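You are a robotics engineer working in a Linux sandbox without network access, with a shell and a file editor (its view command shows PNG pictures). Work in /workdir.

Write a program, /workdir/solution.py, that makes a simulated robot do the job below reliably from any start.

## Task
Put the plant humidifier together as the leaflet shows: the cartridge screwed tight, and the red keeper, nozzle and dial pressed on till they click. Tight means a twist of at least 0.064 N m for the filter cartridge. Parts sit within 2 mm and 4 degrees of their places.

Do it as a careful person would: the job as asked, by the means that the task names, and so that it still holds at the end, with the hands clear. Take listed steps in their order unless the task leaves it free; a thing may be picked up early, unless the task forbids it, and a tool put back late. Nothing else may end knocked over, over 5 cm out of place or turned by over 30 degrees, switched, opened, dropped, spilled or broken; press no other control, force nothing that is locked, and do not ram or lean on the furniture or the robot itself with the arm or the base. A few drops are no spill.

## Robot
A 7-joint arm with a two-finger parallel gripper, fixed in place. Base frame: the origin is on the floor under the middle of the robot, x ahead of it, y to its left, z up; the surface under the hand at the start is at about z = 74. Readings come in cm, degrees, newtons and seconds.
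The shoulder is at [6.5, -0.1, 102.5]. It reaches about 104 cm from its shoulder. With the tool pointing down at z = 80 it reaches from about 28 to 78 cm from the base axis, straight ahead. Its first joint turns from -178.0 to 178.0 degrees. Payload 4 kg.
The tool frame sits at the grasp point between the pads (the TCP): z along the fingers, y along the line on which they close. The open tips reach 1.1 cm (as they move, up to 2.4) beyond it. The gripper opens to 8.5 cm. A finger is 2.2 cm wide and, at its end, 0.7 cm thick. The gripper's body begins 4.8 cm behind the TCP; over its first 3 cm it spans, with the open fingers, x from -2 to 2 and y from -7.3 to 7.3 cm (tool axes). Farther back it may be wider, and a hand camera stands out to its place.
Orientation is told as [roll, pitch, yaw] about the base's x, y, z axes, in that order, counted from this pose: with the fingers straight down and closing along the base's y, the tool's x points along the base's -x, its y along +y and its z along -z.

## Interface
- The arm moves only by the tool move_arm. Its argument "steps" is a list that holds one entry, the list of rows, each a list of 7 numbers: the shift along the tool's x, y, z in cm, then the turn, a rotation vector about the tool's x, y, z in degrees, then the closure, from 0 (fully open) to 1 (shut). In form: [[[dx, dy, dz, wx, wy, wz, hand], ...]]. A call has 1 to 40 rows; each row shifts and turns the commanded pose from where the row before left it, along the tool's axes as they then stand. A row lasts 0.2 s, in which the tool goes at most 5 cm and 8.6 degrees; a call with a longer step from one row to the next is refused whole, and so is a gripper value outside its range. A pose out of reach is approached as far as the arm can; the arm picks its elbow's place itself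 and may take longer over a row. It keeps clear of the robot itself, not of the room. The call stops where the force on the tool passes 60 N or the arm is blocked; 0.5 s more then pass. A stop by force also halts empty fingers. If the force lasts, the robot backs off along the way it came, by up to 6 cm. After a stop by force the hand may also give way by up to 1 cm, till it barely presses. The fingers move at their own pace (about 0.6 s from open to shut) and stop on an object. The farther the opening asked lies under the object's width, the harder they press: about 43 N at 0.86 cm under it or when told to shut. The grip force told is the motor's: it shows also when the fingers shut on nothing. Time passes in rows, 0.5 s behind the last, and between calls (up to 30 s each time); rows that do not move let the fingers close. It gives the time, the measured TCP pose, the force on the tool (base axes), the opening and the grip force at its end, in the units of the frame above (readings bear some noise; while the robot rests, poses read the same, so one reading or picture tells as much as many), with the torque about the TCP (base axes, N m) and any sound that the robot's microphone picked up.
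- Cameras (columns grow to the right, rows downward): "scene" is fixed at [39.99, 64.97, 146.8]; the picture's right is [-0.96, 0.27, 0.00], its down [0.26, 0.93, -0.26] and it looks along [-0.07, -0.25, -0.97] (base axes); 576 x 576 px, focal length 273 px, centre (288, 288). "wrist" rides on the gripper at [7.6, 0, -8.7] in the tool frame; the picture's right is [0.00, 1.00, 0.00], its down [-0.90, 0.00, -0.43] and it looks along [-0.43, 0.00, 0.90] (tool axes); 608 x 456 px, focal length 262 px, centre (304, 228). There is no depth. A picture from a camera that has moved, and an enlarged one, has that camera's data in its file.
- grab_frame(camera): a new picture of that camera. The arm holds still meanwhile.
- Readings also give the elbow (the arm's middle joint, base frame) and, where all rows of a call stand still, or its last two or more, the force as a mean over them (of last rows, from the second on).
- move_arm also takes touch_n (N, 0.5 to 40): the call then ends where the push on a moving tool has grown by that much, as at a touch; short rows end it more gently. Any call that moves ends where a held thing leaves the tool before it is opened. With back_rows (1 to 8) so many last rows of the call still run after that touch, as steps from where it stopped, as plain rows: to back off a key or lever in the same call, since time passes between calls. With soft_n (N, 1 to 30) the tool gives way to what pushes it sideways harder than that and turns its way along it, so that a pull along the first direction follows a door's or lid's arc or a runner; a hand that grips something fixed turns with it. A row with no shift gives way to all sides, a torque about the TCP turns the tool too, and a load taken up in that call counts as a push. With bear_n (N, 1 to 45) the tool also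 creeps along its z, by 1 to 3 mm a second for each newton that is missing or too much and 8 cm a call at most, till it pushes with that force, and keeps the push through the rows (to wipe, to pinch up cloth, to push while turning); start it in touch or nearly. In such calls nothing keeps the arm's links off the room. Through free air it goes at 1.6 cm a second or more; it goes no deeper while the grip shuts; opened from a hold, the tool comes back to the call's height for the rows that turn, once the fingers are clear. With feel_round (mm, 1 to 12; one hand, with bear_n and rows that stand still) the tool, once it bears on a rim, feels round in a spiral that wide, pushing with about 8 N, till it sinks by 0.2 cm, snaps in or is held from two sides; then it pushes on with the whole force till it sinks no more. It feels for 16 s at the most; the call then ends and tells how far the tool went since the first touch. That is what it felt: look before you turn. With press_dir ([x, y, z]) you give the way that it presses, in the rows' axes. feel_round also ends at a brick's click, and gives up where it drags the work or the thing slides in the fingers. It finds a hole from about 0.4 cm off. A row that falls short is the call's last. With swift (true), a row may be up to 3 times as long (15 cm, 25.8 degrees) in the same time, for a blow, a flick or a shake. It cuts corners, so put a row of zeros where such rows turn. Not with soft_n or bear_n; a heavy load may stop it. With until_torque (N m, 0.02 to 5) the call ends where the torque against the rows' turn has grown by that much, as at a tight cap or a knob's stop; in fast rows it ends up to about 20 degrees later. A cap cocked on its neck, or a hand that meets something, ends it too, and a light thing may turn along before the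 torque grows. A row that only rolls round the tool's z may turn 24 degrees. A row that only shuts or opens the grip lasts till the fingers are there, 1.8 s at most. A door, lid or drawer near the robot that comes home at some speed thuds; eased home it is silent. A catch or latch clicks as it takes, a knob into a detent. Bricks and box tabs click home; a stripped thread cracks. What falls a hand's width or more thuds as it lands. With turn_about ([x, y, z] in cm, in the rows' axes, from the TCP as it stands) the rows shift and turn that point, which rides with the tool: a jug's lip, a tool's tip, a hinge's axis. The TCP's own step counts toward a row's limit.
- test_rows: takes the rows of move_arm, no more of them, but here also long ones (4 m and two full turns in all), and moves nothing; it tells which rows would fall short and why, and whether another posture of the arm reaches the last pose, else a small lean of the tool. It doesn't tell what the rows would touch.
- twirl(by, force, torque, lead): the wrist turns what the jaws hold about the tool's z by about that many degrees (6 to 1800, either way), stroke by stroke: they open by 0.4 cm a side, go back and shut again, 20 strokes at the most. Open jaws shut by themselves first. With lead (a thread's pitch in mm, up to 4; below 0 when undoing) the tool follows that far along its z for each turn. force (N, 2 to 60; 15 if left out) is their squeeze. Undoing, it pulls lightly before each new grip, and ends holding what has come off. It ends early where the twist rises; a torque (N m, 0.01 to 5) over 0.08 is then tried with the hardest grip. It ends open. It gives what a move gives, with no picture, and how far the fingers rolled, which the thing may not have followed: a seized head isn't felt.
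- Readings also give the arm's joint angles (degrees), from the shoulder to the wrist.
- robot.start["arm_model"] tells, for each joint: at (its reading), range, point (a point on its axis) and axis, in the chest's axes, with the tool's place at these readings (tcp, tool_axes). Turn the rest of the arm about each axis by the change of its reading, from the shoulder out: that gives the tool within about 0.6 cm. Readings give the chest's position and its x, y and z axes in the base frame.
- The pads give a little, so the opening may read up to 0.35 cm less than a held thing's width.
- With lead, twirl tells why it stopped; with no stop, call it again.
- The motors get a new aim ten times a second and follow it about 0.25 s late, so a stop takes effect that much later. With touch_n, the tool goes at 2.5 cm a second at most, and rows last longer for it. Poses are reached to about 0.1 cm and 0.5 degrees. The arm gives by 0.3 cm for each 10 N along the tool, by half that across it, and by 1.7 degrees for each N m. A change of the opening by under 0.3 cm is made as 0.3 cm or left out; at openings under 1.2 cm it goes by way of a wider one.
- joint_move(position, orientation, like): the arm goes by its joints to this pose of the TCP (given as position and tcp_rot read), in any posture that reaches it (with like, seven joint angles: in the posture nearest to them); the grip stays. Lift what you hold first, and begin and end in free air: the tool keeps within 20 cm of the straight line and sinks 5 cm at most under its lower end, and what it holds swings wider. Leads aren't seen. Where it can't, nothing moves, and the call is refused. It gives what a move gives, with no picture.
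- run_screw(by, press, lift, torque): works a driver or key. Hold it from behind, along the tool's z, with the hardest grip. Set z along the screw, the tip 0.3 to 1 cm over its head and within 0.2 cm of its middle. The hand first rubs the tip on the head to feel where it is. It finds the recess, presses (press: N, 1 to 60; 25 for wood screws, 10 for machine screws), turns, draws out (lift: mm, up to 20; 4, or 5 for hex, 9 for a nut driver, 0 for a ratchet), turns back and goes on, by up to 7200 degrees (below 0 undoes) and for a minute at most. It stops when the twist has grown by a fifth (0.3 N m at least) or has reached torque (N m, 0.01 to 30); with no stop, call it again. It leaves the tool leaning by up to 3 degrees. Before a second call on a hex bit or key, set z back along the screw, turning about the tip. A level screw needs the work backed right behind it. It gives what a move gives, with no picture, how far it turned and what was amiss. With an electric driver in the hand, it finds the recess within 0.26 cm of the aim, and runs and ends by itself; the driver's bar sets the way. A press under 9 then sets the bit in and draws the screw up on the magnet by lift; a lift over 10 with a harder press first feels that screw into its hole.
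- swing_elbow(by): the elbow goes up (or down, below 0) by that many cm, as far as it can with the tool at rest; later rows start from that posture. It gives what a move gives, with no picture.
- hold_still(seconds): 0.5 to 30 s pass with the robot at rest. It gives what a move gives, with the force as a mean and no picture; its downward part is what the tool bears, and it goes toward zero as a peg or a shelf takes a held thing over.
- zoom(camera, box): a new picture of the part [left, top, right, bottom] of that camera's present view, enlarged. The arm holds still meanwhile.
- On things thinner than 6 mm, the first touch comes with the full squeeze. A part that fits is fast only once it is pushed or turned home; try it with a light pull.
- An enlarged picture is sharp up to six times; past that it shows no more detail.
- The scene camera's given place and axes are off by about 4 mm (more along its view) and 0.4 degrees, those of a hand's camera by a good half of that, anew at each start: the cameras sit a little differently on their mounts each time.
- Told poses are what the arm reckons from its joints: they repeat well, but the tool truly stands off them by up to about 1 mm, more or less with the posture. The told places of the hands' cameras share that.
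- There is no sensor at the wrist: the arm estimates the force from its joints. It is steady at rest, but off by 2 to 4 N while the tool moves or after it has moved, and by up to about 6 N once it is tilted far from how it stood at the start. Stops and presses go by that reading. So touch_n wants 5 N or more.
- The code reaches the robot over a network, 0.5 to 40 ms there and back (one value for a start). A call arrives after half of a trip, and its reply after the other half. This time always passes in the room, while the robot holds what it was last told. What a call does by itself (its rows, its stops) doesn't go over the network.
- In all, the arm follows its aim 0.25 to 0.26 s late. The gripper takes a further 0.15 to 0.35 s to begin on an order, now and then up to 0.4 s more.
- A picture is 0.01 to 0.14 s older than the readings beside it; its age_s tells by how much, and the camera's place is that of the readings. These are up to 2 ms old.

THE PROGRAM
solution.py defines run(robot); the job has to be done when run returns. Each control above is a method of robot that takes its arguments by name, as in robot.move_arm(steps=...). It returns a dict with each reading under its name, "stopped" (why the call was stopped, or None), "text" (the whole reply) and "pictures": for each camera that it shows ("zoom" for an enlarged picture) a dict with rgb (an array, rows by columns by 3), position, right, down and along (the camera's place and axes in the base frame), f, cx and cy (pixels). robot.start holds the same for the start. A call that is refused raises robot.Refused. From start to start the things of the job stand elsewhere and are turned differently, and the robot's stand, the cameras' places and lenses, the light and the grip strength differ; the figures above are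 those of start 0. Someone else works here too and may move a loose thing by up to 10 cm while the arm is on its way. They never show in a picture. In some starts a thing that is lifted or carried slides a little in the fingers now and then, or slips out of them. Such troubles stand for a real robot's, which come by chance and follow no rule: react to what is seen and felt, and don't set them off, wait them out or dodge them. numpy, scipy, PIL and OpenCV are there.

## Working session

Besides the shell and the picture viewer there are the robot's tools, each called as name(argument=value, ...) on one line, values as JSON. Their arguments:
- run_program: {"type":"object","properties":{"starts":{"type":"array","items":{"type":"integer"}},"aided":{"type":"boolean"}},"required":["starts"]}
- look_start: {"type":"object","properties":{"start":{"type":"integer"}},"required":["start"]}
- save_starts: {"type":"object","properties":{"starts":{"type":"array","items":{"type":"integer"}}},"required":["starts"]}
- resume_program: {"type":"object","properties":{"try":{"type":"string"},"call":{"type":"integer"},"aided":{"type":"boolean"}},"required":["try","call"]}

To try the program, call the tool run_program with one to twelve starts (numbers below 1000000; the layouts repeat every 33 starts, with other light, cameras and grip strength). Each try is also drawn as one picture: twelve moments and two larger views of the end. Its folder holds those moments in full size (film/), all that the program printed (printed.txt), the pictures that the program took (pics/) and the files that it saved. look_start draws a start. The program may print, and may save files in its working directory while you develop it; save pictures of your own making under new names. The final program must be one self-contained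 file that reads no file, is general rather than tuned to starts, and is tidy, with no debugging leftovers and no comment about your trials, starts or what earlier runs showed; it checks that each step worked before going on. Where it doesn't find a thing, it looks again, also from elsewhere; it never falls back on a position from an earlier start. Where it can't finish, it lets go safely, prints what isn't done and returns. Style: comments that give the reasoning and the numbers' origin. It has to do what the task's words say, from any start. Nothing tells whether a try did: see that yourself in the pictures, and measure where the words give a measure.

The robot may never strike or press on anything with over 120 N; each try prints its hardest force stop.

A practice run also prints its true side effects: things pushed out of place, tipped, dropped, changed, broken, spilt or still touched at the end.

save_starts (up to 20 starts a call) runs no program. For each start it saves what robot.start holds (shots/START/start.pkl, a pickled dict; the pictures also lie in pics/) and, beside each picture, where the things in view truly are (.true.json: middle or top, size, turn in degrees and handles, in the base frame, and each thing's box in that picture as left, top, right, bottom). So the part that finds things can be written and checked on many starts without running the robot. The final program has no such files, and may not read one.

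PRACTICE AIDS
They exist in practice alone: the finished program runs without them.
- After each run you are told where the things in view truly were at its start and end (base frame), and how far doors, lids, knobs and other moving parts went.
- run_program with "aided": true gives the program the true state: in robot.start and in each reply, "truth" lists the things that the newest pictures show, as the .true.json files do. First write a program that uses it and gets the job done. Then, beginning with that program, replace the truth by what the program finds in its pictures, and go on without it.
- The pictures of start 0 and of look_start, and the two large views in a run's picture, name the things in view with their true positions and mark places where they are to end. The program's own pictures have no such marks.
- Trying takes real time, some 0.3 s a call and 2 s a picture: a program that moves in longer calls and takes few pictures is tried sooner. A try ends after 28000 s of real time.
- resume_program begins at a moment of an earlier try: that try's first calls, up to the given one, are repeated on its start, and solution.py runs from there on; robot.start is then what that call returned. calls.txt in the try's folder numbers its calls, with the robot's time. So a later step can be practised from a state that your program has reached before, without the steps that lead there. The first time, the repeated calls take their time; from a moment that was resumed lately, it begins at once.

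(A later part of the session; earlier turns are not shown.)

```bash
cd /workdir && cat src/60_bench.py
```

```text
# --------------------------------------------------------------------------
# Grips. A grip is the part's pose in the tool frame. The pads close across the part's
# axis, so the hand may turn freely about it between taking and placing. Only a part
# that lies awkwardly is taken by its ends, to be laid down in a better place.
# --------------------------------------------------------------------------

PAD = 1.1       # half a pad's width
ROOM = 0.7      # how far the jaws open beyond a part to let it go
HOVER = 4.0     # from so far above, the hand comes straight down
INLAND = 14.0   # a small part that falls a hand's length may bounce and roll so far
HANDY = (42.0, 63.0)    # between these distances from the shoulder it may both point down and tilt
HEADINGS = np.arange(-150.0, 151.0, 15.0)    # counted from outward
TILTS = np.arange(-65.0, 66.0, 5.0)

# A way to take a part: its cost, the hand's pose, and the opening on the way down.
Grasp = namedtuple("Grasp", "cost hand opening")
# A way to set a part down: where, the hand's heading, and the part's quarter turns from upright.
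Berth = namedtuple("Berth", "spot heading quarters")
# A part's way from a grasp to a berth, or to its seat if there is no berth.
Move = namedtuple("Move", "cost part grasp berth", defaults=[None])


def standing_grip(part, tilt):
    """The grip on an upright part; a tilted pad takes it near its lower corner."""
    axes = hand_axes(0.0, tilt)
    edge = np.array([-0.65 * np.clip(tilt / 25.0, -1, 1), 0.0, tip_reach(part.waist)])
    height = part.tips_at + (PAD - abs(edge[0])) * abs(np.sin(np.radians(tilt)))
    return relative((height * Z - axes @ edge, axes), (np.zeros(3), np.eye(3)))


def lying_grasps(part, pose, side, tilt, by_ends=False):
    """The hand's poses at a lying part, with the camera at its top (side 1) or foot (-1).

    To take it by its ends, the hand is a quarter turn farther round.
    """
    foot, axis = pose[0], pose[1][:, 2]
    heading = azimuth(side * axis) + 90.0 * by_ends
    axes, slant = hand_axes(heading, tilt), np.clip(tilt / 25.0, -1, 1)
    # The pads' lower corner goes 0.3 over the surface. For standing the part up, it goes
    # so far from the foot that the other corner will be clear of the table. Between the
    # ends it stays short of the middle, so that the other corner is not beyond the part.
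    along = 0.35 + 2 * PAD * np.cos(np.radians(tilt)) if side * tilt < -20 and not by_ends else 0.0
    shares = (0.8, 0.5, 0.2) if part.long else (np.clip(along / part.height, 0.5, 0.7),)
    foot = foot - by_ends * slant * min(0.9, part.radius - 0.4) * level(heading)
    edge = axes @ [-PAD * slant, 0.0, tip_reach(part.waist)]
    return [(foot + share * part.height * axis - (part.radius - 0.3) * Z - edge, axes)
            for share in shares]


def endwise(grip):
    """1 or -1 if the part's axis runs along the closing line, else 0."""
    return round(grip[1][1, 2])


def width_in(part, grip):
    return part.height if endwise(grip) else part.waist


def upright_tilt(grip):
    """The hand's tilt at which the part in it is upright.

    Held by its ends it never is; then it counts as lying with the hand straight down.
    """
    return -90.0 if endwise(grip) else np.degrees(np.arctan2(grip[1][0, 2], -grip[1][2, 2]))


def holding(grip, foot, heading):
    """The hand's pose that has the held part upright, with its foot at a place."""
    axes = hand_axes(heading, upright_tilt(grip))
    return foot - axes @ grip[0], axes


def berthed(part, grip, berth):
    """The hand's pose at a berth, and how far the part has to drop for the pads to stay clear."""
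    axes = hand_axes(berth.heading, upright_tilt(grip) + 90.0 * berth.quarters)
    middle = berth.spot + Z * (part.radius if berth.quarters % 2 else part.height / 2)
    point = middle - axes @ (grip[0] + grip[1][:, 2] * part.height / 2)
    lowest = point[2] + axes[2, 2] * tip_reach(part.waist) - PAD * abs(axes[2, 0])
    drop = max(0.0, berth.spot[2] + 0.2 - lowest)
    return (point + drop * Z, axes), drop


def cheapest(options):
    """The first-ranked of (cost, ...) options, or None if none has a finite cost."""
    return min((o for o in options if np.isfinite(o[0])), key=lambda o: o[0], default=None)


# --------------------------------------------------------------------------
# What stands on the bench, and plans for the hand among it
# --------------------------------------------------------------------------

class Bench:
    def __init__(self):
        self.top = 74.0    # the task's figure; measured later with the camera's mount
        self.kit = make_kit()
        self.base, *self.steps = self.kit.values()
        self.ground = None
        self.unrest, self.dice = 0.0, np.random.default_rng(0)

    def whim(self):
        """A chance cost, so that a plan that has failed is not made again just as it was."""
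        return self.dice.uniform(0.0, self.unrest)

    def stir(self, amount):
        """Let chance count for more, up to what a tight place costs."""
        self.unrest = min(0.6, self.unrest + amount)

    def table(self, points):
        return points[..., 2] - self.top

    def parts(self, *skipped):
        """The parts whose places are known, as obstacles."""
        return [p.obstacle() for p in self.kit.values() if p.pose is not None and p not in skipped]

    def things(self, *skipped):
        return self.parts(*skipped) + ([self.ground.distance] if self.ground else [])

    def place(self, part, pose):
        """Note a part's pose; what is seated on it goes along."""
        part.pose = pose
        for other in self.kit.values():
            if other.host is part and other.seated:
                self.place(other, pose and (other.seat, np.eye(3)))

    def lose(self, part, where=None):
        """Forget a part's pose; it is to be looked for again, and may lie any way up."""
        part.last_seen = part.middle if where is None else where
        part.seated, part.done, part.tumbled = False, False, True
        self.place(part, None)
        if part is self.base and not self.kit["keeper"].seated:    # a jolt may throw the ring off
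            self.kit["float ring"].done = False

    def surfaces(self):
        """Heights and colours of what a dropped part may lie on: the table, and the bowl or lid."""
        lid = self.kit["lid"]
        rise = lid.rise + LID_PLATE if lid.seated else FLOOR
        return [(self.top, "table"), (self.top + rise, "white")]

    def on_table(self, points):
        """Which points are on the free table and within the arm's reach; the map may lack 6 cm."""
        near = reach(points) < 92.0
        if not self.ground:
            return near
        return near & (self.ground.inland(points) > -6.0) & (self.ground.distance(points) > 0.0)

    def rests(self, part, pose):
        """Whether a part can be there: on the table beside the others, or on the base's top."""
        with self.supposing():
            part.pose = pose
            middle, aloft = part.middle, part.bottom[2] > self.top + 1.0
        if aloft:
            return self.base.pose is not None and norm((middle - self.base.pose[0])[:2]) < 5.5
        return self.on_table(middle) and all(
            norm((middle - other.middle)[:2]) > (other.radius + part.radius) / 2
            for other in self.kit.values() if other is not part and other.pose)

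    @contextmanager
    def supposing(self):
        """Changes to the parts' poses within this are taken back."""
        poses = {part: part.pose for part in self.kit.values()}
        try:
            yield
        finally:
            for part, pose in poses.items():
                part.pose = pose

    def rate(self, pose, opening, rise=HOVER, own=None):
        """The cost of bringing the hand straight down to a pose; infinite if it cannot be done."""
        postures = [posture(*raised(pose, height)) for height in (-0.5, rise)]
        if any(joints is None for joints in postures):
            return np.inf
        balls = hand_balls(opening)
        swept = np.vstack([placed(balls, raised(pose, h)) for h in np.linspace(0, rise, 4)])
        if clearance(swept, [self.table] + ([own.obstacle()] if own else [])) < 0.1:
            return np.inf
        if own:    # the camera has to see the part that is to be taken, too
            eye = pose[0] + pose[1] @ CAMERA_AT + rise * Z
            sight = np.linspace([*eye, 0.0], [*(pose[0] + pose[1][:, 2]), 1.0], 16)[:-3]
            swept = np.vstack([swept, sight])
        room = clearance(swept, self.things(own))
        if room < 0.25:
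            return np.inf
        return max(map(strain, postures)) + 0.6 * np.exp(-room / 0.8) + self.whim()

    def grasps(self, part, by_ends=False):
        """The best grasp at each tilt, with 0.8 between pad and part, or 0.4 where it is tight."""
        bottom, width = part.bottom, part.height if by_ends else part.waist
        if part.lying:
            groups = [[hand] for side, tilt in product((1, -1), TILTS)
                      for hand in lying_grasps(part, part.pose, side, tilt, by_ends)]
        elif part is self.base:    # by its boss, closing between the post and the stud
            groups = [[holding(standing_grip(part, t), bottom, azimuth(side * part.pose[1][:, 1]))]
                      for side in (1, -1) for t in (0.0, 10.0, 20.0)]
        else:
            headings = outward(bottom) + HEADINGS
            groups = [[holding(standing_grip(part, t), bottom, heading) for heading in headings]
                      for t in TILTS[np.abs(TILTS) <= 50]]

        def best(group, opening, penalty):
            penalty += abs(heading_and_tilt(group[0][1])[1]) / 100
            return cheapest(Grasp(penalty + self.rate(hand, opening, own=part), hand, opening)
                            for hand in group)

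        return list(filter(None, (best(group, width + 1.6, 0.0) or best(group, width + 0.8, 0.4)
                                  for group in groups)))

    def seating(self, part, grip):
        """The cost and the hand's heading for bringing a part in that grip to its seat."""
        if part.fastening == "screwed":    # the hand swings all round, about its own axis
            if abs(upright_tilt(grip)) > 2.5:
                return np.inf, None
            swept = [placed(hand_balls(part.waist + 1.2), holding(grip, part.seat, heading))
                     for heading in range(0, 360, 20)]
            if clearance(np.vstack(swept), self.things(self.base, part)) < 0.2:
                return np.inf, None
        foot, rise = part.seat + part.drop * Z, max(HOVER, part.depth + 1.5)
        return cheapest((self.rate(holding(grip, foot, heading), part.waist + ROOM, rise), heading)
                        for heading in outward(foot) + HEADINGS) or (np.inf, None)

    def room_at(self, points, part):
        """How far the table is free round the points, the part itself aside."""
        gaps = [distance(points + height * Z) for distance in self.parts(part) for height in (1, 4)]
        return np.min([self.ground.room(points), *gaps], axis=0)

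    def fan(self, centre, radii, angles):
        """Points on the table at these distances from the shoulder and angles from a centre."""
        return np.array([SHOULDER * [1, 1, 0] + radius * level(outward(centre) + angle)
                         for radius, angle in product(radii, angles)]) + self.top * Z

    def handy_points(self):
        return self.fan(self.base.pose[0], np.arange(*HANDY, 1.5), np.arange(-45.0, 46.0, 1.5))

    def spots(self, part, lying, avoid):
        """Up to ten free places to set a part down; roomy, handy and near ones first."""
        points = self.handy_points()
        room = self.room_at(points, part) - (max(part.radius, part.height / 2) if lying
                                             else part.radius)
        merit = (np.minimum(room, 6.0) - 0.1 * np.abs(reach(points) - np.mean(HANDY))
                 - 0.05 * norm(points - part.middle)
                 + 0.25 * np.minimum(self.ground.inland(points), INLAND))
        if avoid is not None:    # the hand needs up to 20 round a part
            merit += 0.4 * np.minimum(norm(points - avoid), 20.0)
        spots = []
        for i in np.argsort(-merit):
            if len(spots) < 10 and room[i] > 1.5 and all(norm(points[i] - s) > 5 for s in spots):
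                spots.append(points[i])
        return spots

    def standing_up(self, part, pose, onward):
        """The cost of standing a part up that lay so.

        Setting it down costs the same wherever it lay; onward keeps that for each grip.
        """
        costs = []
        with self.supposing():
            part.pose = pose
            for side, tilt in product((1, -1), (45.0, 55.0, 65.0)):
                hand = lying_grasps(part, pose, side, -side * tilt)[0]
                grasp = Grasp(0.0, hand, part.waist + 1.6)
                cost = self.rate(grasp.hand, grasp.opening, own=part)
                if np.isfinite(cost) and (side, tilt) not in onward:
                    move = self.berthing(part, [grasp], False)
                    onward[side, tilt] = move.cost if move else np.inf
                costs.append(cost + onward.get((side, tilt), 0.0))
        return min(costs)

    def berthing(self, part, grasps, lying, avoid=None):
        """The cheapest move that leaves a part upright, or lying, in a handy place."""
        options, onward, spots, start = [], {}, self.spots(part, lying, avoid), part.pose
        ways = list(product(grasps, (1, -1) if lying else (0,), HEADINGS))
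        with self.supposing():
            part.pose = None
            for spot in spots:
                later = {}    # what standing it up from this spot will cost
                for grasp, quarters, heading in ways:
                    grip = relative(grasp.hand, start)
                    berth = Berth(spot, outward(spot) + heading, quarters)
                    pose, drop = berthed(part, grip, berth)
                    if drop > 0.7 or abs(wrap(upright_tilt(grip) + 90 * quarters)) > TILTS[-1] + 1:
                        continue
                    cost = grasp.cost + drop + self.rate(pose, width_in(part, grip) + ROOM)
                    if lying and np.isfinite(cost):
                        way = heading, quarters, endwise(grip)
                        if way not in later:
                            later[way] = self.standing_up(part, compose(pose, grip), onward)
                        cost += later[way]
                    options.append(Move(cost, part, grasp, berth))
                if any(move.cost < 1.5 + 0.3 * lying for move in options):
                    break
        return cheapest(options)

    def shifting(self, part, lying, avoid=None):
        """The same from all of a part's grasps; from those by its ends if no other will do."""
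        move = self.berthing(part, self.grasps(part), lying, avoid)
        if not move and lying and part.lying and not part.long:
            move = self.berthing(part, self.grasps(part, by_ends=True), lying, avoid)
        return move

    def own_move(self, part):
        """The next move of a part towards its seat, or None if the hand has no room for one.

        A part that cannot go straight there is first stood up in a handy place, and one
        that cannot be stood up from where it is, is first laid down there.
        """
        grasps, start = self.grasps(part), part.pose
        with self.supposing():
            part.pose = None
            move = cheapest(
                Move(grasp.cost + self.seating(part, relative(grasp.hand, start))[0], part, grasp)
                for grasp in grasps if start[1][2, 2] > 0.9)
            if move or part.seated or np.isinf(self.seat_cost(part)):
                return move
        return self.shifting(part, False) or self.shifting(part, True)

    def next_move(self, part):
        """The part's own move, or one by which a neighbour, or at last the base, makes room."""
        move = self.own_move(part)
        loose = [p for p in self.steps if p is not part and p.pose and not p.seated]
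        loose.sort(key=lambda p: min(p.obstacle()(part.middle), p.obstacle()(part.seat)))
        for count, other in enumerate(loose[:3]):
            if move:
                break
            with self.supposing():
                for nearer in loose[:count + 1]:
                    nearer.pose = None
                helps = self.own_move(part)
            move = helps and self.shifting(other, other.lying, part.middle)
        if not move:
            with self.supposing():
                self.place(self.base, None)
                helps = part.pose is None or self.grasps(part)
            move = helps and self.base_move(bearable=0.0, gain=-0.2)
        if not move:
            raise Trouble(f"the hand cannot get at the {part.name}")
        return move

    def fetching(self, current):
        """A move that brings a later part near, if the growing stack would bar the way to it."""
        for count, part in enumerate(self.steps):
            if part is current or part.seated or not part.pose or not self.kit["cartridge"].done:
                continue
            with self.supposing():
                self.stack(self.steps[:count])
                barred = reach(part.middle) > HANDY[1] + 1.0 and not any(
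                    grasp.cost < 0.9 for grasp in self.grasps(part))
            move = barred and self.shifting(part, part.lying)
            if move:
                return move
        return None

    def stack(self, parts):
        for part in parts:
            part.pose = part.seat, np.eye(3)

    def seat_cost(self, part):
        """The cost of seating a part in the grip that suits best."""
        return min(self.seating(part, standing_grip(part, tilt))[0] + abs(tilt) / 100
                   for tilt in (0.0, 10.0, 20.0, 30.0, 40.0))

    def base_cost(self, pose):
        """How hard the two most awkward steps would be with the base there."""
        cartridge, dial = self.kit["cartridge"], self.kit["dial"]
        with self.supposing():
            self.place(self.base, pose)
            cost = 0.0 if cartridge.done else self.seat_cost(cartridge)
            self.stack(self.steps)    # the dial goes on beside the whole stack
            dial.pose = None
            return cost + self.seat_cost(dial)

    def base_move(self, bearable=1.3, gain=0.2):
        """A move that lowers the base's cost by the gain, if that is more than is bearable."""
        base, start = self.base, self.base.pose
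        now = self.base_cost(start)
        if now < bearable or self.kit["tank"].seated:    # the tank covers the boss
            return None
        points = self.handy_points()
        options = []
        for point, off in product(points[self.room_at(points, base) > base.radius + 1.5],
                                  np.arange(-90.0, 91.0, 15.0)):
            pose = point, turn(Z * (outward(point) + 180.0 + off))
            underside = placed(base.balls[base.balls[:, 2] < 1.0], pose)[:, :3] - 0.5 * Z
            gap = self.room_at(underside, base).min() - 0.5
            # Best is well within reach, with the control box half towards the robot, room
            # for a finger all round, and little carrying.
            far = max(0.0, reach(point) - 55.0)
            if gap > 1.0:
                options.append((far / 8 + abs(abs(off) - 45) / 120 + max(0.0, 4.0 - gap) / 2
                                + norm(point - start[0]) / 15 + 2 * self.whim(), pose))
        grasps = self.grasps(base)
        for _, pose in sorted(options, key=lambda option: option[0])[:30]:
            with self.supposing():
                base.pose = None
                ends = [compose(pose, relative(start, grasp.hand)) for grasp in grasps]
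                move = cheapest(Move(grasp.cost + self.rate(end, base.waist + ROOM), base, grasp,
                                     Berth(pose[0], heading_and_tilt(end[1])[0], 0))
                                for grasp, end in zip(grasps, ends))
            if move and self.base_cost(pose) < min(now - gain, 2.0):
                return move
        return None

    def inward(self, start, balls):
        """A low way from near the table's edge, for a part that would roll off it in a fall."""
        way, inland, obstacles = [raised(start, 1.5)], self.ground.inland, self.things()
        while inland(way[-1][0]) < INLAND and way[-1][0][2] < start[0][2] + HOVER + 1.0:
            point, axes = way[-1]
            steps = [(point + 1.5 * level(angle), axes) for angle in range(0, 360, 30)]
            steps = [pose for pose in steps
                     if inland(pose[0]) > inland(point) + 0.6 and posture(*pose) is not None
                     and clearance(placed(balls, pose), obstacles) > 1.0]
            way.append(max(steps, key=lambda pose: inland(pose[0]), default=raised(way[-1], 1.5)))
        return way

    def route(self, start, goal, balls, step, unseen):
        """Three legs of poses from start to goal: up, across and down.

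        The way across is as low as keeps 1.5 from all things, and over the height of
        unseen ones.
        """
        obstacles, margin = [self.table, *self.things()], 1.5

        def room(poses, floor=0.0):
            swept = np.vstack([placed(balls, pose) for pose in poses])
            return min(clearance(swept, obstacles), clearance(swept, [self.table]) - floor)

        # Close to its ends a way cannot be freer than they are.
        needs = [min(margin, room([pose])) - 0.15 for pose in (start, goal)]
        hop = norm((goal[0] - start[0])[:2]) < 1.0 and norm(turn_between(start[1], goal[1])) < 10
        climbs, lowest = ([start], [goal]), max(start[0][2], goal[0][2])
        for height in np.arange(lowest, max(lowest + 1.0, self.top + 44.0), 1.5):
            for climb, end, need in zip(climbs, (start, goal), needs):
                below = climb[-1][0][2]
                for z in np.linspace(below, height, 2 + int(height - below))[1:]:
                    climb.append(within_reach(raised(end, z - end[0][2])))
                    if climb[-1] is None or room(climb[-1:]) < need:
                        raise Trouble("no free way up or down for the hand")
            tops = climbs[0][-1], climbs[1][-1]
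            floor, need = (0.0, min(needs)) if hop else (unseen, margin - 0.15)
            across = swing_along(*tops, step / 2, 3.5)
            if room(across, floor) >= need:
                # The arm lags, and would cut the first corner without a pause.
                return climbs[0][1:] + [tops[0]], across[::-2][::-1], climbs[1][-2::-1]
        raise Trouble("no free way across for the hand")

    def viewpoint(self, part, height, distance, side=Z, slant=0.0, facing=0.0):
        """A free pose whose camera sees a point of a part's axis, from above or from a side."""
        target, way = part.point(height * Z), turn(np.cross(Z, side) * slant) @ Z
        if hidden(target[None], target + distance * way, self.parts(part))[0]:
            return None
        options = []
        for farther, heading, tilt in product((0, 4, 8), HEADINGS, np.arange(-10.0, 46.0, 5.0)):
            eye = target + (distance + farther) * way
            axes = hand_axes(outward(target) + heading, tilt)
            pose = eye - axes @ CAMERA_AT, axes
            # Where the target would show: the fingers fill the picture's lower part.
            seen = unit((target - eye) @ axes @ CAMERA_AXES)
            joints = posture(*pose) if seen[2] > 0.82 and seen[1] < 0.2 else None
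            if joints is not None:
                options.append((strain(joints) + 3 * (1 - seen[2]) + abs(heading - facing) / 200
                                + farther / 8 + self.whim(), pose))
        obstacles = [self.table, *self.things()]
        for _, pose in sorted(options, key=lambda option: option[0]):
            if clearance(placed(hand_balls(WIDEST), pose), obstacles) > 2.0:
                return pose
        return None
```

```bash
cd /workdir && cat src/80_fitter.py; tail -60 runs/035_start106/log.txt | cut -c1-220
```

```text
# --------------------------------------------------------------------------
# Putting the parts together
# --------------------------------------------------------------------------

TIGHT = 0.078      # N m; the task's 0.064 and a fifth
PITCH = 1.5        # mm; this and the thread's length in degrees were measured on the stud
THREAD = 1045.0
PATIENCE = 12      # rounds that one part may take


class Fitter(Scout):
    def __init__(self, robot):
        super().__init__(robot)
        self.home = self.first_grip = None    # where and how the held part was taken

    def height(self):
        """How far the held part's foot is above its seat.

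        It may have slid down between the pads; if it seems to have risen, the picture errs.
        """
        foot = min(compose(self.arm.pose, grip)[0][2] for grip in (self.grip, self.first_grip))
        return foot - self.held.seat[2]

    def grasp(self, part, grasp):
        """Come down on a part, steering by a last look at it, and close the jaws."""
        arm, grip = self.arm, relative(grasp.hand, part.pose)
        width = width_in(part, grip)
        arm.jaws(grasp.opening)
        self.go(raised(grasp.hand, HOVER))
        planned = part.pose
        self.glance()
        if not self.remeasure(part, 1.0):
            raise Trouble(f"the {part.name} is no longer where it was")
        goal = compose(part.pose, relative(planned, grasp.hand))
        arm.trim(raised(goal, HOVER - 0.3), 0.15)
        if arm.shift(goal[0] - arm.pose[0], 0.4, touch_n=BUMP):
            arm.shift(HOVER * Z)
            raise Trouble(f"the fingers met something on the way to the {part.name}")
        arm.trim(goal, 0.08)
        arm.jaws(width - 1.0)    # 0.86 under its width gives the full squeeze
        say('  took', part.name, arm.width, arm.reply['grip_force'], 'miss', arm.pose[0] - goal[0])  #DEV
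        if not -0.45 < arm.width - width < 0.25:    # the pads give by up to 0.35
            arm.jaws(grasp.opening)
            arm.shift(HOVER * Z)
            self.bench.lose(part)
            raise Trouble(f"what the fingers closed on is not as wide as the {part.name}")
        heading, tilt = heading_and_tilt(goal[1])
        self.home = Berth(part.bottom, heading, round((tilt - upright_tilt(grip)) / 90))
        self.held, self.grip = part, relative(arm.pose, part.pose)
        self.grip[0][1] = -endwise(grip) * part.height / 2    # the pads centre it
        self.first_grip = self.grip
        self.bench.place(part, None)

    def draw_in(self):
        """Take the held part away from the table's edge before it is lifted high."""
        way = self.bench.inward(self.arm.pose, self.balls())
        say('  inward', len(way), self.bench.ground.inland(self.arm.pose[0]), way and self.bench.ground.inland(way[-1][0]), way and way[-1][0] - self.arm.pose[0])  #DEV
        self.arm.follow(way, touch_n=BUMP)
        self.check_hold()

    def let_go(self, pose):
        """Take the load off, open the jaws and rise."""
        part, arm = self.held, self.arm
        if arm.load > 1.5:
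            arm.bear(0.0)
        arm.jaws(width_in(part, self.grip) + ROOM)
        self.held = None
        self.bench.place(part, pose)
        arm.shift(HOVER * Z)

    def set_down(self, berth):
        part, arm = self.held, self.arm
        self.go(raised(berthed(part, self.grip, berth)[0], HOVER if part.long else 2.0))
        with suppress(Trouble):    # the touch will tell the height in any case
            self.measure_grip()
        goal, drop = berthed(part, self.grip, berth)
        arm.trim(raised(goal, 1.0), 0.2)
        arm.tare()
        arm.shift(goal[0] - arm.pose[0] - (0.0 if drop else 0.3) * Z, 0.2, touch_n=TOUCH - 1)
        self.check_hold()
        say('  set down', part.name, arm.pose[0] - goal[0], 'drop', drop, 'load', arm.load)  #DEV
        foot, axes = compose(goal, self.grip)
        self.let_go((foot - drop * Z, upright_or_flat(axes)))

    def put_back(self):
        """Set the held part down where it came from, or elsewhere if that place is taken."""
        part, bench, berth = self.held, self.bench, self.home
        if np.isinf(bench.rate(berthed(part, self.grip, berth)[0], self.arm.width + ROOM)):
            with bench.supposing():
                part.pose = compose(self.arm.pose, self.grip)
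                grasps = [Grasp(0.0, self.arm.pose, None)]
                move = bench.berthing(part, grasps, False) or bench.berthing(part, grasps, True)
            berth = move.berth if move else berth
        self.set_down(berth)

    def peek(self, heading):
        """Hold the part just so far off its seat that the camera sees both, and measure them."""
        part, arm = self.held, self.arm
        rim = part.mouth + circle(1.0, 0.1, 8)
        hover = holding(self.grip, part.mouth + 1.2 * Z, heading)
        obstacles = [self.bench.table, *self.bench.things()]
        options = sorted(product(range(0, 13, 2), range(-180, 180, 45), (0, 2, 4, 7)),
                         key=lambda o: o[0] + abs(o[1]) / 200 + 1.3 * o[2])
        for back, aside, up in options:
            pose = hover[0] - back * level(heading + aside) + up * Z, hover[1]
            if posture(*pose) is None or clearance(placed(self.balls(), pose), obstacles) < 0.7:
                continue
            view, held = arm.view(arm.lens, pose), part.obstacle(compose(pose, self.grip))
            if not (view.behind_hand(rim).any() or hidden(rim, view.eye, [held], -0.1).any()):
                break
        else:
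            raise Trouble(f"the camera cannot see past the {part.name}")
        say('  peek', back, aside, up)  #DEV
        self.go(pose)
        self.measure_grip()
        around = part.mouth + circle(5.1 if part is self.kit["tank"] else 1.8, 0.0, 8)
        pose = self.measure(part.host, part.host.pose, 0.6, SURE, around)
        if pose is None:
            self.bench.lose(self.base)
            raise Trouble(f"the {part.host.name} is no longer where it was")
        self.bench.place(part.host, pose)

    def lower(self, heading):
        """Let the held part down on its seat; tells whether it went in.

        Where it is checked, a firmer push lets the chamfers do their work. If that does
        not help, the hand steers back onto the axis, and at last it feels round.
        """
        part, arm = self.held, self.arm

        def entered():
            return arm.clicked or self.height() < part.entered

        stuck = 0
        while stuck < 2:
            before = self.height()
            stopped = arm.shift(-Z * (before - (part.drop or -0.3)), 0.2, touch_n=TOUCH)
            self.check_hold()
            say('  down', compose(arm.pose, self.grip)[0] - part.seat, arm.force - arm.unloaded, bool(stopped))  #DEV
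            if stopped:
                self.push((10.0, 14.0, 18.0)[:2 + (part.fastening == "pressed")], entered)
            if not stopped or entered():
                return True
            arm.bear(0.0)
            stuck = 0 if self.height() < before - 0.3 else stuck + 1
            if stuck == 0:
                on_axis = np.array([*part.seat[:2], compose(arm.pose, self.grip)[0][2] + 0.15])
                arm.trim(holding(self.grip, on_axis, heading), 0.05, self.grip[0])
            elif stuck == 1:
                arm.follow([arm.pose] * 2, bear_n=10, feel_round=3, press_dir=list(-arm.pose[1][2]))
                say('  felt', compose(arm.pose, self.grip)[0] - part.seat, arm.force - arm.unloaded)  #DEV
                arm.bear(0.0)
        return False

    def push(self, loads, too_far):
        """Press down in steps until there is a click, or the hand has sunk too far."""
        for load in loads:
            if self.arm.clicked or too_far():
                break
            self.arm.bear(load)
            say('  press', load, self.arm.pose[0][2] - self.bench.top, self.held and self.height(), self.arm.force - self.arm.unloaded, self.arm.clicked)  #DEV

    def insert(self):
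        """Bring the held part onto its seat, as far as it goes without force."""
        part, arm = self.held, self.arm
        for _ in range(3):
            heading = self.bench.seating(part, self.grip)[1]
            if heading is None:
                raise Trouble(f"the {part.name} cannot be put on as it is held")
            self.peek(heading)
            self.go(holding(self.grip, part.mouth + 1.2 * Z, heading))
            self.measure_grip()
            arm.trim(holding(self.grip, part.mouth + 0.8 * Z, heading), 0.1, self.grip[0])
            arm.trim(holding(self.grip, part.mouth + 0.4 * Z, heading), 0.05, self.grip[0])
            say('  above', compose(arm.pose, self.grip)[0] - part.mouth)  #DEV
            arm.tare()
            arm.clicked = False
            if self.lower(heading):
                return
            say('  caught', self.height())  #DEV
            arm.shift(Z * (part.depth + 1.2 - self.height()), 0.4)
            self.check_hold()
        raise Trouble(f"the {part.name} does not go on")

    def screw(self):
        """Turn the held cartridge until the twist rises; tells whether it is tight on its seat."""
        part, arm = self.held, self.arm
        stopped, turned = None, 0.0
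        while not stopped and turned < THREAD + 360.0:
            stopped = arm.call("twirl", by=360, force=20, torque=TIGHT, lead=PITCH)
            turned += arm.reply.get("fingers rolled", 0.0) if stopped else 360.0
        # A twist that rises well before the thread's end comes from a cocked cartridge.
        tight = "twist" in (stopped or "") and turned > THREAD - 240.0
        if tight:    # a short, harder stroke makes sure; more would only turn the base along
            arm.call("twirl", by=30, force=30, torque=0.11, lead=PITCH)
        arm.asked = arm.width    # twirl ends open
        arm.tare()
        self.let_go((part.seat, np.eye(3)))
        arm.unwind()
        return tight

    def unscrew(self):
        """Take the held cartridge off its stud again, for a fresh start."""
        part, arm = self.held, self.arm
        part.seated = False
        arm.call("twirl", by=-THREAD - 360.0, force=30, lead=-PITCH)
        arm.asked = arm.width
        arm.jaws(part.waist - 1.0)
        arm.shift(2.0 * Z, 0.2, touch_n=TOUCH)
        arm.unwind()
        self.grip = self.first_grip = standing_grip(part, 0.0)
        self.check_hold()

    def thumb(self, part):
        """Press a part home with the shut fingertips, which push harder than the pads can hold."""
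        arm, top = self.arm, part.point(part.height * Z)
        options = []
        for tilt, heading in product(TILTS[np.abs(TILTS) <= 45], outward(top) + HEADINGS):
            axes = hand_axes(heading, tilt)
            pose = top - axes @ [-PAD * np.sign(tilt), 0.0, tip_reach(0.0)], axes
            options.append((self.bench.rate(raised(pose, 0.6), 0.0) + abs(tilt) / 50, pose))
        if not cheapest(options):
            raise Trouble(f"the fingertips cannot get at the {part.name}")
        goal, planned = cheapest(options)[1], part.pose[0]
        arm.jaws(0.0)
        self.go(raised(goal, HOVER))
        pose = self.measure(part, part.pose, 0.6, STILL)
        if pose is None:
            raise Trouble(f"the {part.name} is no longer where it was")
        goal = goal[0] + pose[0] - planned, goal[1]
        arm.trim(raised(goal, 0.6), 0.1)
        arm.tare()
        arm.clicked = False
        arm.shift(-1.2 * Z, 0.2, touch_n=TOUCH)
        # Push fits take 45 N at the most, so after that it is home even if no click was heard.
        self.push(np.arange(10.0, 53.0, 7.0), lambda: arm.pose[0][2] < goal[0][2] - 1.3)
        home = arm.clicked or arm.load > 45.0 and abs(arm.pose[0][2] - goal[0][2]) < 0.35
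        arm.bear(0.0)
        arm.shift(HOVER * Z)
        return home

    def fasten(self):
        """Fasten the held part on its seat and let it go; tells whether it is fast."""
        part, arm = self.held, self.arm
        part.seated = True
        if part.fastening == "screwed":
            return self.screw()
        if part.fastening == "pressed":    # at about the grip's force it slides in the pads
            most = np.clip(arm.reply["grip_force"], 30.0, 46.0)
            self.push(np.arange(max(10.0, arm.load + 4.0), most, 4.5), lambda: self.height() < -0.2)
        self.let_go((part.seat, np.eye(3)))
        return arm.clicked or part.fastening == "laid"

    def check_seat(self, part):
        """See that a part is on its seat, where the work may have slid or turned a little."""
        if self.measure(part, part.pose, 0.6, SURE):
            return
        self.survey(part)
        self.go(self.bench.viewpoint(part, part.height, 16.0) or self.arm.pose)
        if not self.measure(part, part.pose, 0.6, STILL):
            self.bench.lose(part)
            raise Trouble(f"the {part.name} did not stay on its seat")

    def advance(self, part):
        """One round: look, and make the next move towards a part's being done."""
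        if self.held:
            self.put_back()
        self.survey(part)
        if not self.calibrated:
            self.calibrate()
            self.survey(part)
        if part.seated and part.fastening != "screwed":
            part.done = part.fastening == "laid" or self.thumb(part)
            return self.check_seat(part)

        move = self.bench.base_move() or self.bench.fetching(part)
        if part.tumbled and not move:
            self.examine(part)
        move = move or self.bench.next_move(part)
        say('move', move.part.name, move.cost, 'tilt', heading_and_tilt(move.grasp.hand[1])[1], move.berth and move.berth.spot)  #DEV
        self.grasp(move.part, move.grasp)
        if move.part.seated:
            self.unscrew()
        elif move.part.rolls:
            self.draw_in()
        if move.berth:
            return self.set_down(move.berth)
        self.insert()
        part.done = self.fasten()
        say('DONE' if part.done else 'NOT FAST', part.name, self.arm.reply['t'])  #DEV
        return self.check_seat(part)

    def inspect(self):
        """Go clear of the finished work, and see that what shows of it is still in place."""
        self.survey(self.base)
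        for name in ("lid", "nozzle", "dial"):
            self.check_seat(self.kit[name])

    def assemble(self):
        """Work in rounds on the first part that is not done; tells whether all is done."""
        self.arm.unwind()
        rounds = Counter()
        while max(rounds.values(), default=0) < PATIENCE:
            part = next((part for part in self.bench.steps if not part.done), None)
            rounds[part] += 1
            if rounds[part] == 1:
                self.bench.unrest = 0.0
            elif rounds[part] > 4:    # so many are still usual
                self.bench.stir(0.15)
            try:
                if part is None:
                    self.inspect()
                    return True
                self.advance(part)
            except Exception as trouble:    # whatever it was, the next round looks afresh
                print(f"At the {part.name if part else 'last check'}: {trouble}.")
                say('TROUBLE', trouble, '' if isinstance(trouble, Trouble) else 'BUG ' + __import__('traceback').format_exc())  #DEV
        return False

    def withdraw(self):
        """Put down what is still in the hand, and take the hand clear of the work."""
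        arm = self.arm
        with suppress(Trouble):
            if self.held:
                self.put_back()
        with suppress(Trouble):
            if self.held:    # with no way to a free place, it is let down where it is
                arm.tare()
                arm.shift((self.bench.top - arm.pose[0][2]) * Z, 0.4, touch_n=TOUCH)
                self.let_go(compose(arm.pose, self.grip))
            self.go(station(outward(arm.pose[0]), 40.0))


def run(robot):
    fitter = Fitter(robot)
    note_truth(robot.start)  #DEV
    finished = fitter.assemble()
    fitter.withdraw()
    final_truth(fitter)  #DEV
    undone = [part.name for part in fitter.bench.steps if not part.done] or ["the last check"]
    print("The humidifier is put together." if finished else f"Not done: {', '.join(undone)}.")
 357   measure #113 lid sup 0.88 fill 1.00/0.00 moved [-0.05  0.    0.  ] turn 0.0 ERR [ 0.09 -0.07  0.03] ang 0 tilt 0
 358   measure #114 dial sup 0.75 fill 0.97/0.00 moved [-0.06 -0.01  0.  ] turn 0.0 ERR [-0.02 -0.06  0.03] ang 0 tilt 0
 364   measure #116 cartridge sup 0.71 fill 1.00/0.00 moved [ 0.04 -0.03  0.  ] turn 0.0 ERR [ 0.07 -0.04 -0.07] ang 0 tilt 0
 367   station 42.08 42.16 -0.13 missing []
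 368   measure #118 base sup 0.87 fill 0.95/0.00 moved [0.02 0.02 0.  ] turn 0.5 ERR [ 0.05 -0.03  0.03] ang -1 tilt 0
 369   measure #119 tank sup 0.74 fill 0.84/0.00 moved [-0.01  0.05  0.  ] turn 0.0 ERR [-0.07  0.18  0.03] ang 0 tilt 0
 370   measure #120 lid sup 0.88 fill 1.00/0.00 moved [0.04 0.02 0.  ] turn 0.0 ERR [ 0.13 -0.05  0.03] ang 0 tilt 0
 371   measure #121 dial sup 0.79 fill 0.97/0.00 moved [0.03 0.02 0.  ] turn 0.0 ERR [ 0.01 -0.03  0.03] ang 0 tilt 0
 371 move cartridge 0.46 tilt 0.00 None
 380   measure #124 cartridge sup 0.66 fill 0.61/0.00 moved [ 0.01 -0.13  0.  ] turn 0.0 ERR [ 0.09 -0.12 -0.07] ang 0 tilt 0
 388   took cartridge 2.57 36.70 miss [-0.01 -0.   -0.01]
 389    > twirl {'by': -1405.0, 'force': 30, 'lead': -1.5}
 389    < 744.20 [43.18, 32.43, 82.21] [-0.1, -0.1, 66.3] F [-0.47, -0.52, -0.69] M [-0.05, 0.0, 0.08] w 3.84 0.00 ['fingers rolled: -880.0', 'strokes: 6']
 395   peek 2 0 2
 397   across 12 [ 28.  36. -18.  94.  14.  52.  35.] off [-11.   1. -18.  -1.  13.   1. -11.]
 398   grip #125 cartridge sup 0.50 fill None moved [ 0.03  0.06 -0.89] turn 0.1 ERR [ 0.07 -0.07 -0.91] ang 0 tilt 12
 399   measure #126 base sup 0.16 fill 0.29/0.17 moved [-0.18 -0.6   0.  ] turn -0.1 ERR [ 1.23  6.92 -3.17] ang -166 tilt 12 REJECT
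 399 TROUBLE the base is no longer where it was 
 401   across 1 [ 30.  36. -18.  91.  13.  55.  34.] off [-11.   2. -18.  -1.  13.   1. -11.]
 404   grip #127 cartridge sup 0.49 fill None moved [ 0.   -0.03  0.01] turn 0.2 ERR [ 0.01 -0.14 -0.91] ang 0 tilt 14
 410   set down cartridge [-0.01  0.06  0.28] drop 0.00 load -4.80
 416   across 8 [ 23.  -4. -17. 122.  -3.  32.   4.] off [-18.   0. -17.  -1.  -3.   0.   4.]
 417   station 41.52 42.03 0.13 missing ['base', 'float ring', 'keeper']
 418   measure #129 cartridge sup 0.56 fill 0.79/0.00 moved [0.3  0.64 0.  ] turn 0.0 ERR [ 0.09  0.12 -0.57] ang 0 tilt 4
 419   measure #130 tank sup 0.75 fill 0.84/0.00 moved [ 0.02 -0.06  0.  ] turn 0.0 ERR [-0.05  0.12  0.03] ang 0 tilt 0
 420   measure #131 lid sup 0.80 fill 0.99/0.00 moved [0.65 0.23 0.  ] turn 0.0 ERR [ 0.17 -0.02  0.03] ang 0 tilt 0
 421   measure #132 dial sup 0.18 fill 0.00/0.00 moved [-0.55 -0.09  0.  ] turn 0.0 ERR [-1.33  1.28  0.03] ang 0 tilt 0 REJECT
 422   box 2.50 -35.31 -29.29
 422   measure #133 base sup 0.30 fill 0.54/0.29 moved [-0.59 -0.35  0.  ] turn 2.4 ERR [ 6.27 -1.75 -0.37] ang 17 tilt 4 REJECT
 423   measure #134 dial sup 0.55 fill 0.51/0.00 moved [0.08 0.29 0.  ] turn 0.0 ERR [ 0.04 -0.1   0.03] ang 0 tilt 0 REJECT
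 424   measure #135 dial sup 0.54 fill 0.51/0.00 moved [-0.48  0.76  0.  ] turn 0.0 ERR [ 0.03 -0.1   0.03] ang 0 tilt 0 REJECT
 427   station 40.52 41.96 -44.77 missing ['base', 'float ring', 'keeper', 'dial']
 428   box 6.24 -21.25 10.29
 428   measure #137 base sup 0.32 fill 0.54/0.31 moved [-0.81 -0.57  0.  ] turn 5.6 ERR [ 6.03 -1.73 -0.37] ang 21 tilt 4 REJECT
 429   measure #138 dial sup 0.57 fill 0.58/0.00 moved [-0.   -0.09  0.  ] turn 0.0 ERR [ 0.01 -0.09  0.03] ang 0 tilt 0
 431   across 16 [  2.  21. -35.  96. -17.  50.  66.] off [-25.   3. -35.  -0.  16.  -6. -14.]
 435   straightened [25.2, 17.7, -1.9, 97.4, -32.3, 54.4, 78.8]
 436   station 44.29 51.91 44.71 missing ['base', 'float ring', 'keeper']
 437   measure #140 pipe sup 0.78 fill 0.98/0.00 moved [-0.15 -0.03  0.  ] turn 0.0 ERR [ 0.23 -0.01  0.03] ang 0 tilt 0
 438   measure #141 nozzle sup 0.67 fill 1.00/0.00 moved [-0.15 -0.02  0.  ] turn 0.0 ERR [ 0.18 -0.    0.08] ang 0 tilt 0
 439   no box
 442   station 17.21 62.00 44.94 missing ['base', 'float ring', 'keeper']
 444   across 19 [ 97.  54.  39.  38.  -0.  96. -91.] off [ 11.   2.  39.   2. -29.  -3.  12.]
 447   station 69.82 61.94 -89.92 missing ['base', 'float ring', 'keeper']
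 448   box -19.19 357.37 378.69
 448   measure #144 base sup 0.54 fill 0.73/0.19 moved [-0.2   0.78  0.  ] turn -19.2 ERR [ 0.15 -0.23 -0.37] ang -4 tilt 4
 448 move base 0.80 tilt 0.00 [34.41 38.69 74.03]
 452   across 16 [ 31.  24. -12.  80.   5.  76.  27.] off [ -8.   1. -12.  -0.   5.   0.  -5.]
 457   measure #147 base sup 0.59 fill 0.71/0.01 moved [-0.17  0.22  0.  ] turn 0.5 ERR [-0.02 -0.01 -0.37] ang -4 tilt 4
 463   took base 2.16 37.40 miss [-0.05  0.    0.06]
 463 TROUBLE no free way up or down for the hand 
 463 TROUBLE no free way up or down for the hand 
 463 TROUBLE no free way up or down for the hand 
 463 TROUBLE no free way up or down for the hand 
 463 TROUBLE no free way up or down for the hand 
 463 TROUBLE no free way up or down for the hand 
 463 TROUBLE no free way up or down for the hand 
 463 TROUBLE no free way up or down for the hand 
 471   across 7 [ 26.  -7. -11. 125.  -5.  32.   6.] off [-13.  -0. -11.  -0.  -5.  -0.   6.]
 472 END t 873.10 cpu 87
```

```bash
cd /workdir && grep -n "twirl" -A1 runs/035_start106/log.txt | cut -c1-260; sed -n 1,200p runs/035_start106/log.txt | grep -n "cartridge" | cut -c1-200 | tail -30; cat dev/t_twirl.py; ls dev; ls runs | tail -30
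```

```text
144: 344    > twirl {'by': 360, 'force': 20, 'torque': 0.078, 'lead': 1.5}
145- 344    < 527.70 [43.52, 33.63, 82.24] [1.0, 1.5, 86.4] F [-0.18, 0.03, 0.74] M [0.11, -0.06, 0.13] w 3.84 0.10 ['fingers rolled: 360.0', 'strokes: 3']
146: 345    > twirl {'by': 360, 'force': 20, 'torque': 0.078, 'lead': 1.5}
147- 345    < 560.50 [43.31, 33.58, 82.47] [1.1, 1.5, 86.4] F [-2.09, 1.54, -1.13] M [-0.23, -0.27, 0.18] w 3.84 0.00 ['fingers rolled: 360.0', 'strokes: 3']
148: 346    > twirl {'by': 360, 'force': 20, 'torque': 0.078, 'lead': 1.5}
149- 346    < 604.40 [43.22, 33.36, 83.06] [1.5, -1.1, -175.3] F [-1.98, 1.06, 0.44] M [-0.17, -0.23, 0.04] w 0.00 35.50 ['fingers rolled: 259.0', 'strokes: 3', 'stopped: the grip shut on nothing']
--
166: 389    > twirl {'by': -1405.0, 'force': 30, 'lead': -1.5}
167- 389    < 744.20 [43.18, 32.43, 82.21] [-0.1, -0.1, 66.3] F [-0.47, -0.52, -0.69] M [-0.05, 0.0, 0.08] w 3.84 0.00 ['fingers rolled: -880.0', 'strokes: 6']
70: 152   measure #55 cartridge sup 0.79 fill 0.97/0.00 moved [-0.07 -0.09  0.  ] turn 0.2 ERR [-0.03  0.07  0.02] ang 0 tilt 90
95: 207   measure #72 cartridge sup 0.81 fill 0.96/0.00 moved [ 0.02 -0.03  0.  ] turn 0.1 ERR [-0.01  0.04  0.02] ang 0 tilt 90
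101: 217   measure #78 cartridge sup 0.72 fill 0.98/0.00 moved [ 0.06 -0.03  0.  ] turn 0.5 ERR [0.05 0.   0.02] ang 0 tilt 90
102: 217 move cartridge 1.52 tilt 5.00 [16.06 51.53 74.03]
104: 227   measure #80 cartridge sup 0.67 fill 0.94/0.00 moved [ 0.02 -0.03  0.  ] turn 0.2 ERR [ 0.07 -0.03  0.02] ang 0 tilt 90
105: 233   took cartridge 2.57 37.10 miss [ 0.03  0.04 -0.  ]
108: 243   grip #82 cartridge sup 0.79 fill None moved [-0.07  0.01  0.12] turn 0.3 ERR [0.05 0.02 0.13] ang 96 tilt 90
109: 247   set down cartridge [ 0.02 -0.04  0.03] drop 0.10 load 1.70
113: 259   measure #85 cartridge sup 0.81 fill 0.94/0.00 moved [ 0.14 -0.26  0.  ] turn 0.4 ERR [0.   0.06 0.02] ang 90 tilt 90
119: 264 move cartridge 1.15 tilt 40.00 [16.4  52.99 74.03]
120: 273   measure #93 cartridge sup 0.75 fill 1.00/0.00 moved [-0.07 -0.08  0.  ] turn 0.1 ERR [-0.06 -0.02  0.02] ang 90 tilt 90
121: 281   took cartridge 2.57 35.90 miss [-0.01 -0.   -0.02]
124: 290   grip #94 cartridge sup 0.65 fill None moved [-0.07  0.02  0.02] turn 0.4 ERR [-0.05  0.02  0.1 ] ang 0 tilt 0
125: 294   set down cartridge [ 0.03 -0.01  0.11] drop 0.00 load 1.50
128: 304   measure #97 cartridge sup 0.81 fill 0.94/0.00 moved [0.12 0.13 0.  ] turn 0.0 ERR [0.02 0.12 0.03] ang 0 tilt 0
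134: 309 move cartridge 0.27 tilt 0.00 None
135: 318   measure #105 cartridge sup 0.72 fill 0.70/0.00 moved [ 0.02 -0.16  0.  ] turn 0.0 ERR [ 0.04 -0.05  0.03] ang 0 tilt 0
136: 324   took cartridge 2.57 44.50 miss [ 0.02  0.02 -0.  ]
139: 331   grip #106 cartridge sup 0.77 fill None moved [ 0.01 -0.03  0.04] turn 0.9 ERR [ 0.04 -0.09  0.1 ] ang 1 tilt 0
141: 337   grip #108 cartridge sup 0.76 fill None moved [0.03 0.01 0.02] turn 0.1 ERR [ 0.05 -0.09  0.13] ang 1 tilt 1
150: 350 NOT FAST cartridge 609.40
151: 351   measure #109 cartridge sup 0.32 fill 0.34/0.00 moved [ 0.37 -0.18  0.  ] turn 0.0 ERR [ 0.6   0.79 -0.07] ang 0 tilt 0 REJECT
157: 364   measure #116 cartridge sup 0.71 fill 1.00/0.00 moved [ 0.04 -0.03  0.  ] turn 0.0 ERR [ 0.07 -0.04 -0.07] ang 0 tilt 0
163: 371 move cartridge 0.46 tilt 0.00 None
164: 380   measure #124 cartridge sup 0.66 fill 0.61/0.00 moved [ 0.01 -0.13  0.  ] turn 0.0 ERR [ 0.09 -0.12 -0.07] ang 0 tilt 0
165: 388   took cartridge 2.57 36.70 miss [-0.01 -0.   -0.01]
170: 398   grip #125 cartridge sup 0.50 fill None moved [ 0.03  0.06 -0.89] turn 0.1 ERR [ 0.07 -0.07 -0.91] ang 0 tilt 12
174: 404   grip #127 cartridge sup 0.49 fill None moved [ 0.   -0.03  0.01] turn 0.2 ERR [ 0.01 -0.14 -0.91] ang 0 tilt 14
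175: 410   set down cartridge [-0.01  0.06  0.28] drop 0.00 load -4.80
178: 418   measure #129 cartridge sup 0.56 fill 0.79/0.00 moved [0.3  0.64 0.  ] turn 0.0 ERR [ 0.09  0.12 -0.57] ang 0 tilt 4
import glob,re,sys
import numpy as np
for f in sorted(glob.glob('/workdir/runs/0*/log.txt')):
    if int(f.split('/')[3][:3])<int(sys.argv[1]): continue
    L=open(f).read().split('\n'); out=[]; p0=None
    for i,l in enumerate(L):
        if '> twirl' in l:
            if p0 is None:
                d=[x for x in L[:i] if '  down' in x][-1]; v=re.findall(r'\[(.*?)\]',d); out.append('down z%.2f F%.1f'%(float(v[0].split()[2]),np.hypot(*np.array(v[1].split(),float)[:2])))
            r=L[i+1]; v=[np.array(x.split(','),float) for x in re.findall(r'\[([-\d., ]*?)\]',r)[:4]]
            if p0 is None: p0=v[0]
            out.append('%s: %.2f/%+.2f t%.1f F%.1f%s'%(re.search(r'rolled: (-?\d+)',r).group(1) if 'rolled' in r else '?',np.hypot(*(v[0]-p0)[:2]),v[0][2]-p0[2],np.hypot(*v[1][:2]),np.hypot(*v[2][:2]),'T' if 'twist' in r else 'X' if 'stopped' in r else ''))
    if out: print(f.split('/')[3].replace('_start','s'),' | '.join(out))
build.sh
cal0.pkl
devtools.py
dims.pkl
e1.py
e10.py
e11.py
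e12.py
e2.py
e3.py
e4.py
e5.py
e6.py
e7.py
e8.py
e9.py
final_v1.py
final_v2.py
g1.py
g2.py
g3.py
geo.py
k.py
lg.sh
lib0.py
lint.py
m1.py
m2.py
m3.py
m4.py
m5.py
m6.py
m7.py
m8.py
mont.py
off.py
seq.py
show.py
show2.py
src_v1
src_v2
src_v3
sub.py
t_aim.py
t_at.py
t_box.py
t_carry.py
t_col.py
t_det.py
t_dims.py
t_drops.py
t_fit.py
t_fit2.py
t_fuzz.py
t_fuzz2.py
t_fuzz3.py
t_grip.py
t_grip2.py
t_hand.py
t_ik.py
t_lying.py
t_lying2.py
t_meas.py
t_mount.py
t_ms.py
t_pipe.py
t_plan.py
t_s.py
t_slide.py
t_tone.py
t_tone2.py
t_twirl.py
tr.py
032_start12
032_start15
032_start22
032_start4
032_start7
033_start1
033_start22
033_start37
033_start9
034_start24
034_start25
034_start26
034_start27
034_start28
034_start29
034_start30
034_start31
034_start32
035_start100
035_start101
035_start102
035_start103
035_start104
035_start105
035_start106
035_start107
035_start24
035_start26
035_start28
035_start30
```

```bash
cd /workdir && cat dev/build.sh; cat dev/devlog.py 2>/dev/null | head -120; cat dev/e11.py dev/e12.py
```

```text
#!/bin/bash
# build.sh [experiment.py]  -> dev build;  build.sh final -> clean build
cd /workdir
if [ "$1" = final ]; then cat src/*.py | grep -v '#DEV' > solution.py; else cat src/*.py dev/devtools.py ${1:+dev/$1} > solution.py; fi
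python3 dev/lint.py $1


# experiment: let the held part fall once per part, early in its lift (a check of the recovery)
_go = Scout.go; _dropped = set(); _rng = None
DROP = {'keeper', 'pipe', 'nozzle', 'dial'}
def go_drop(self, goal):
    global _rng
    if _rng is None: _rng = np.random.default_rng(int(abs(self.arm.robot.start['position'][0]) * 100))
    p = self.held
    if p and p.name in DROP and p.name not in _dropped:
        _dropped.add(p.name)
        up, across, down = self.bench.route(self.arm.pose, goal, self.balls(), 2.0, 0.0)
        path = [*up, *across]; n = int(_rng.integers(3, 13))
        self.arm.follow(path[:n]); w = self.arm.asked
        say('DROP', p.name, 'foot at', compose(self.arm.pose, self.grip)[0])
        self.arm.jaws(p.waist + 1.0); self.arm.jaws(w); self.check_hold()
    return _go(self, goal)
Scout.go = go_drop


# experiment: let the held part fall once per part, early in its lift (a check of the recovery)
_go = Scout.go; _dropped = set(); _rng = None
DROP = {'float ring', 'keeper', 'nozzle', 'dial'}
def go_drop(self, goal):
    global _rng
    if _rng is None: _rng = np.random.default_rng(int(abs(self.arm.robot.start['position'][0]) * 100))
    p = self.held
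    if p and p.name in DROP and p.name not in _dropped:
        _dropped.add(p.name)
        up, across, down = self.bench.route(self.arm.pose, goal, self.balls(), 2.0, 0.0)
        path = [*up, *across]; n = int(_rng.integers(3, 13))
        self.arm.follow(path[:n]); w = self.arm.asked
        say('DROP', p.name, 'foot at', compose(self.arm.pose, self.grip)[0])
        self.arm.jaws(p.waist + 1.0); self.arm.jaws(w); self.check_hold()
    return _go(self, goal)
Scout.go = go_drop

# and take each lying short part by its ends once
_own = Bench.own_move; _ended = set()
def own_ends(self, part):
    if part.lying and not part.long and part.name not in _ended:
        move = self.berthing(part, self.grasps(part, by_ends=True), True)
        if move:
            _ended.add(part.name); say('BY ENDS', part.name); return move
    return _own(self, part)
Bench.own_move = own_ends
```

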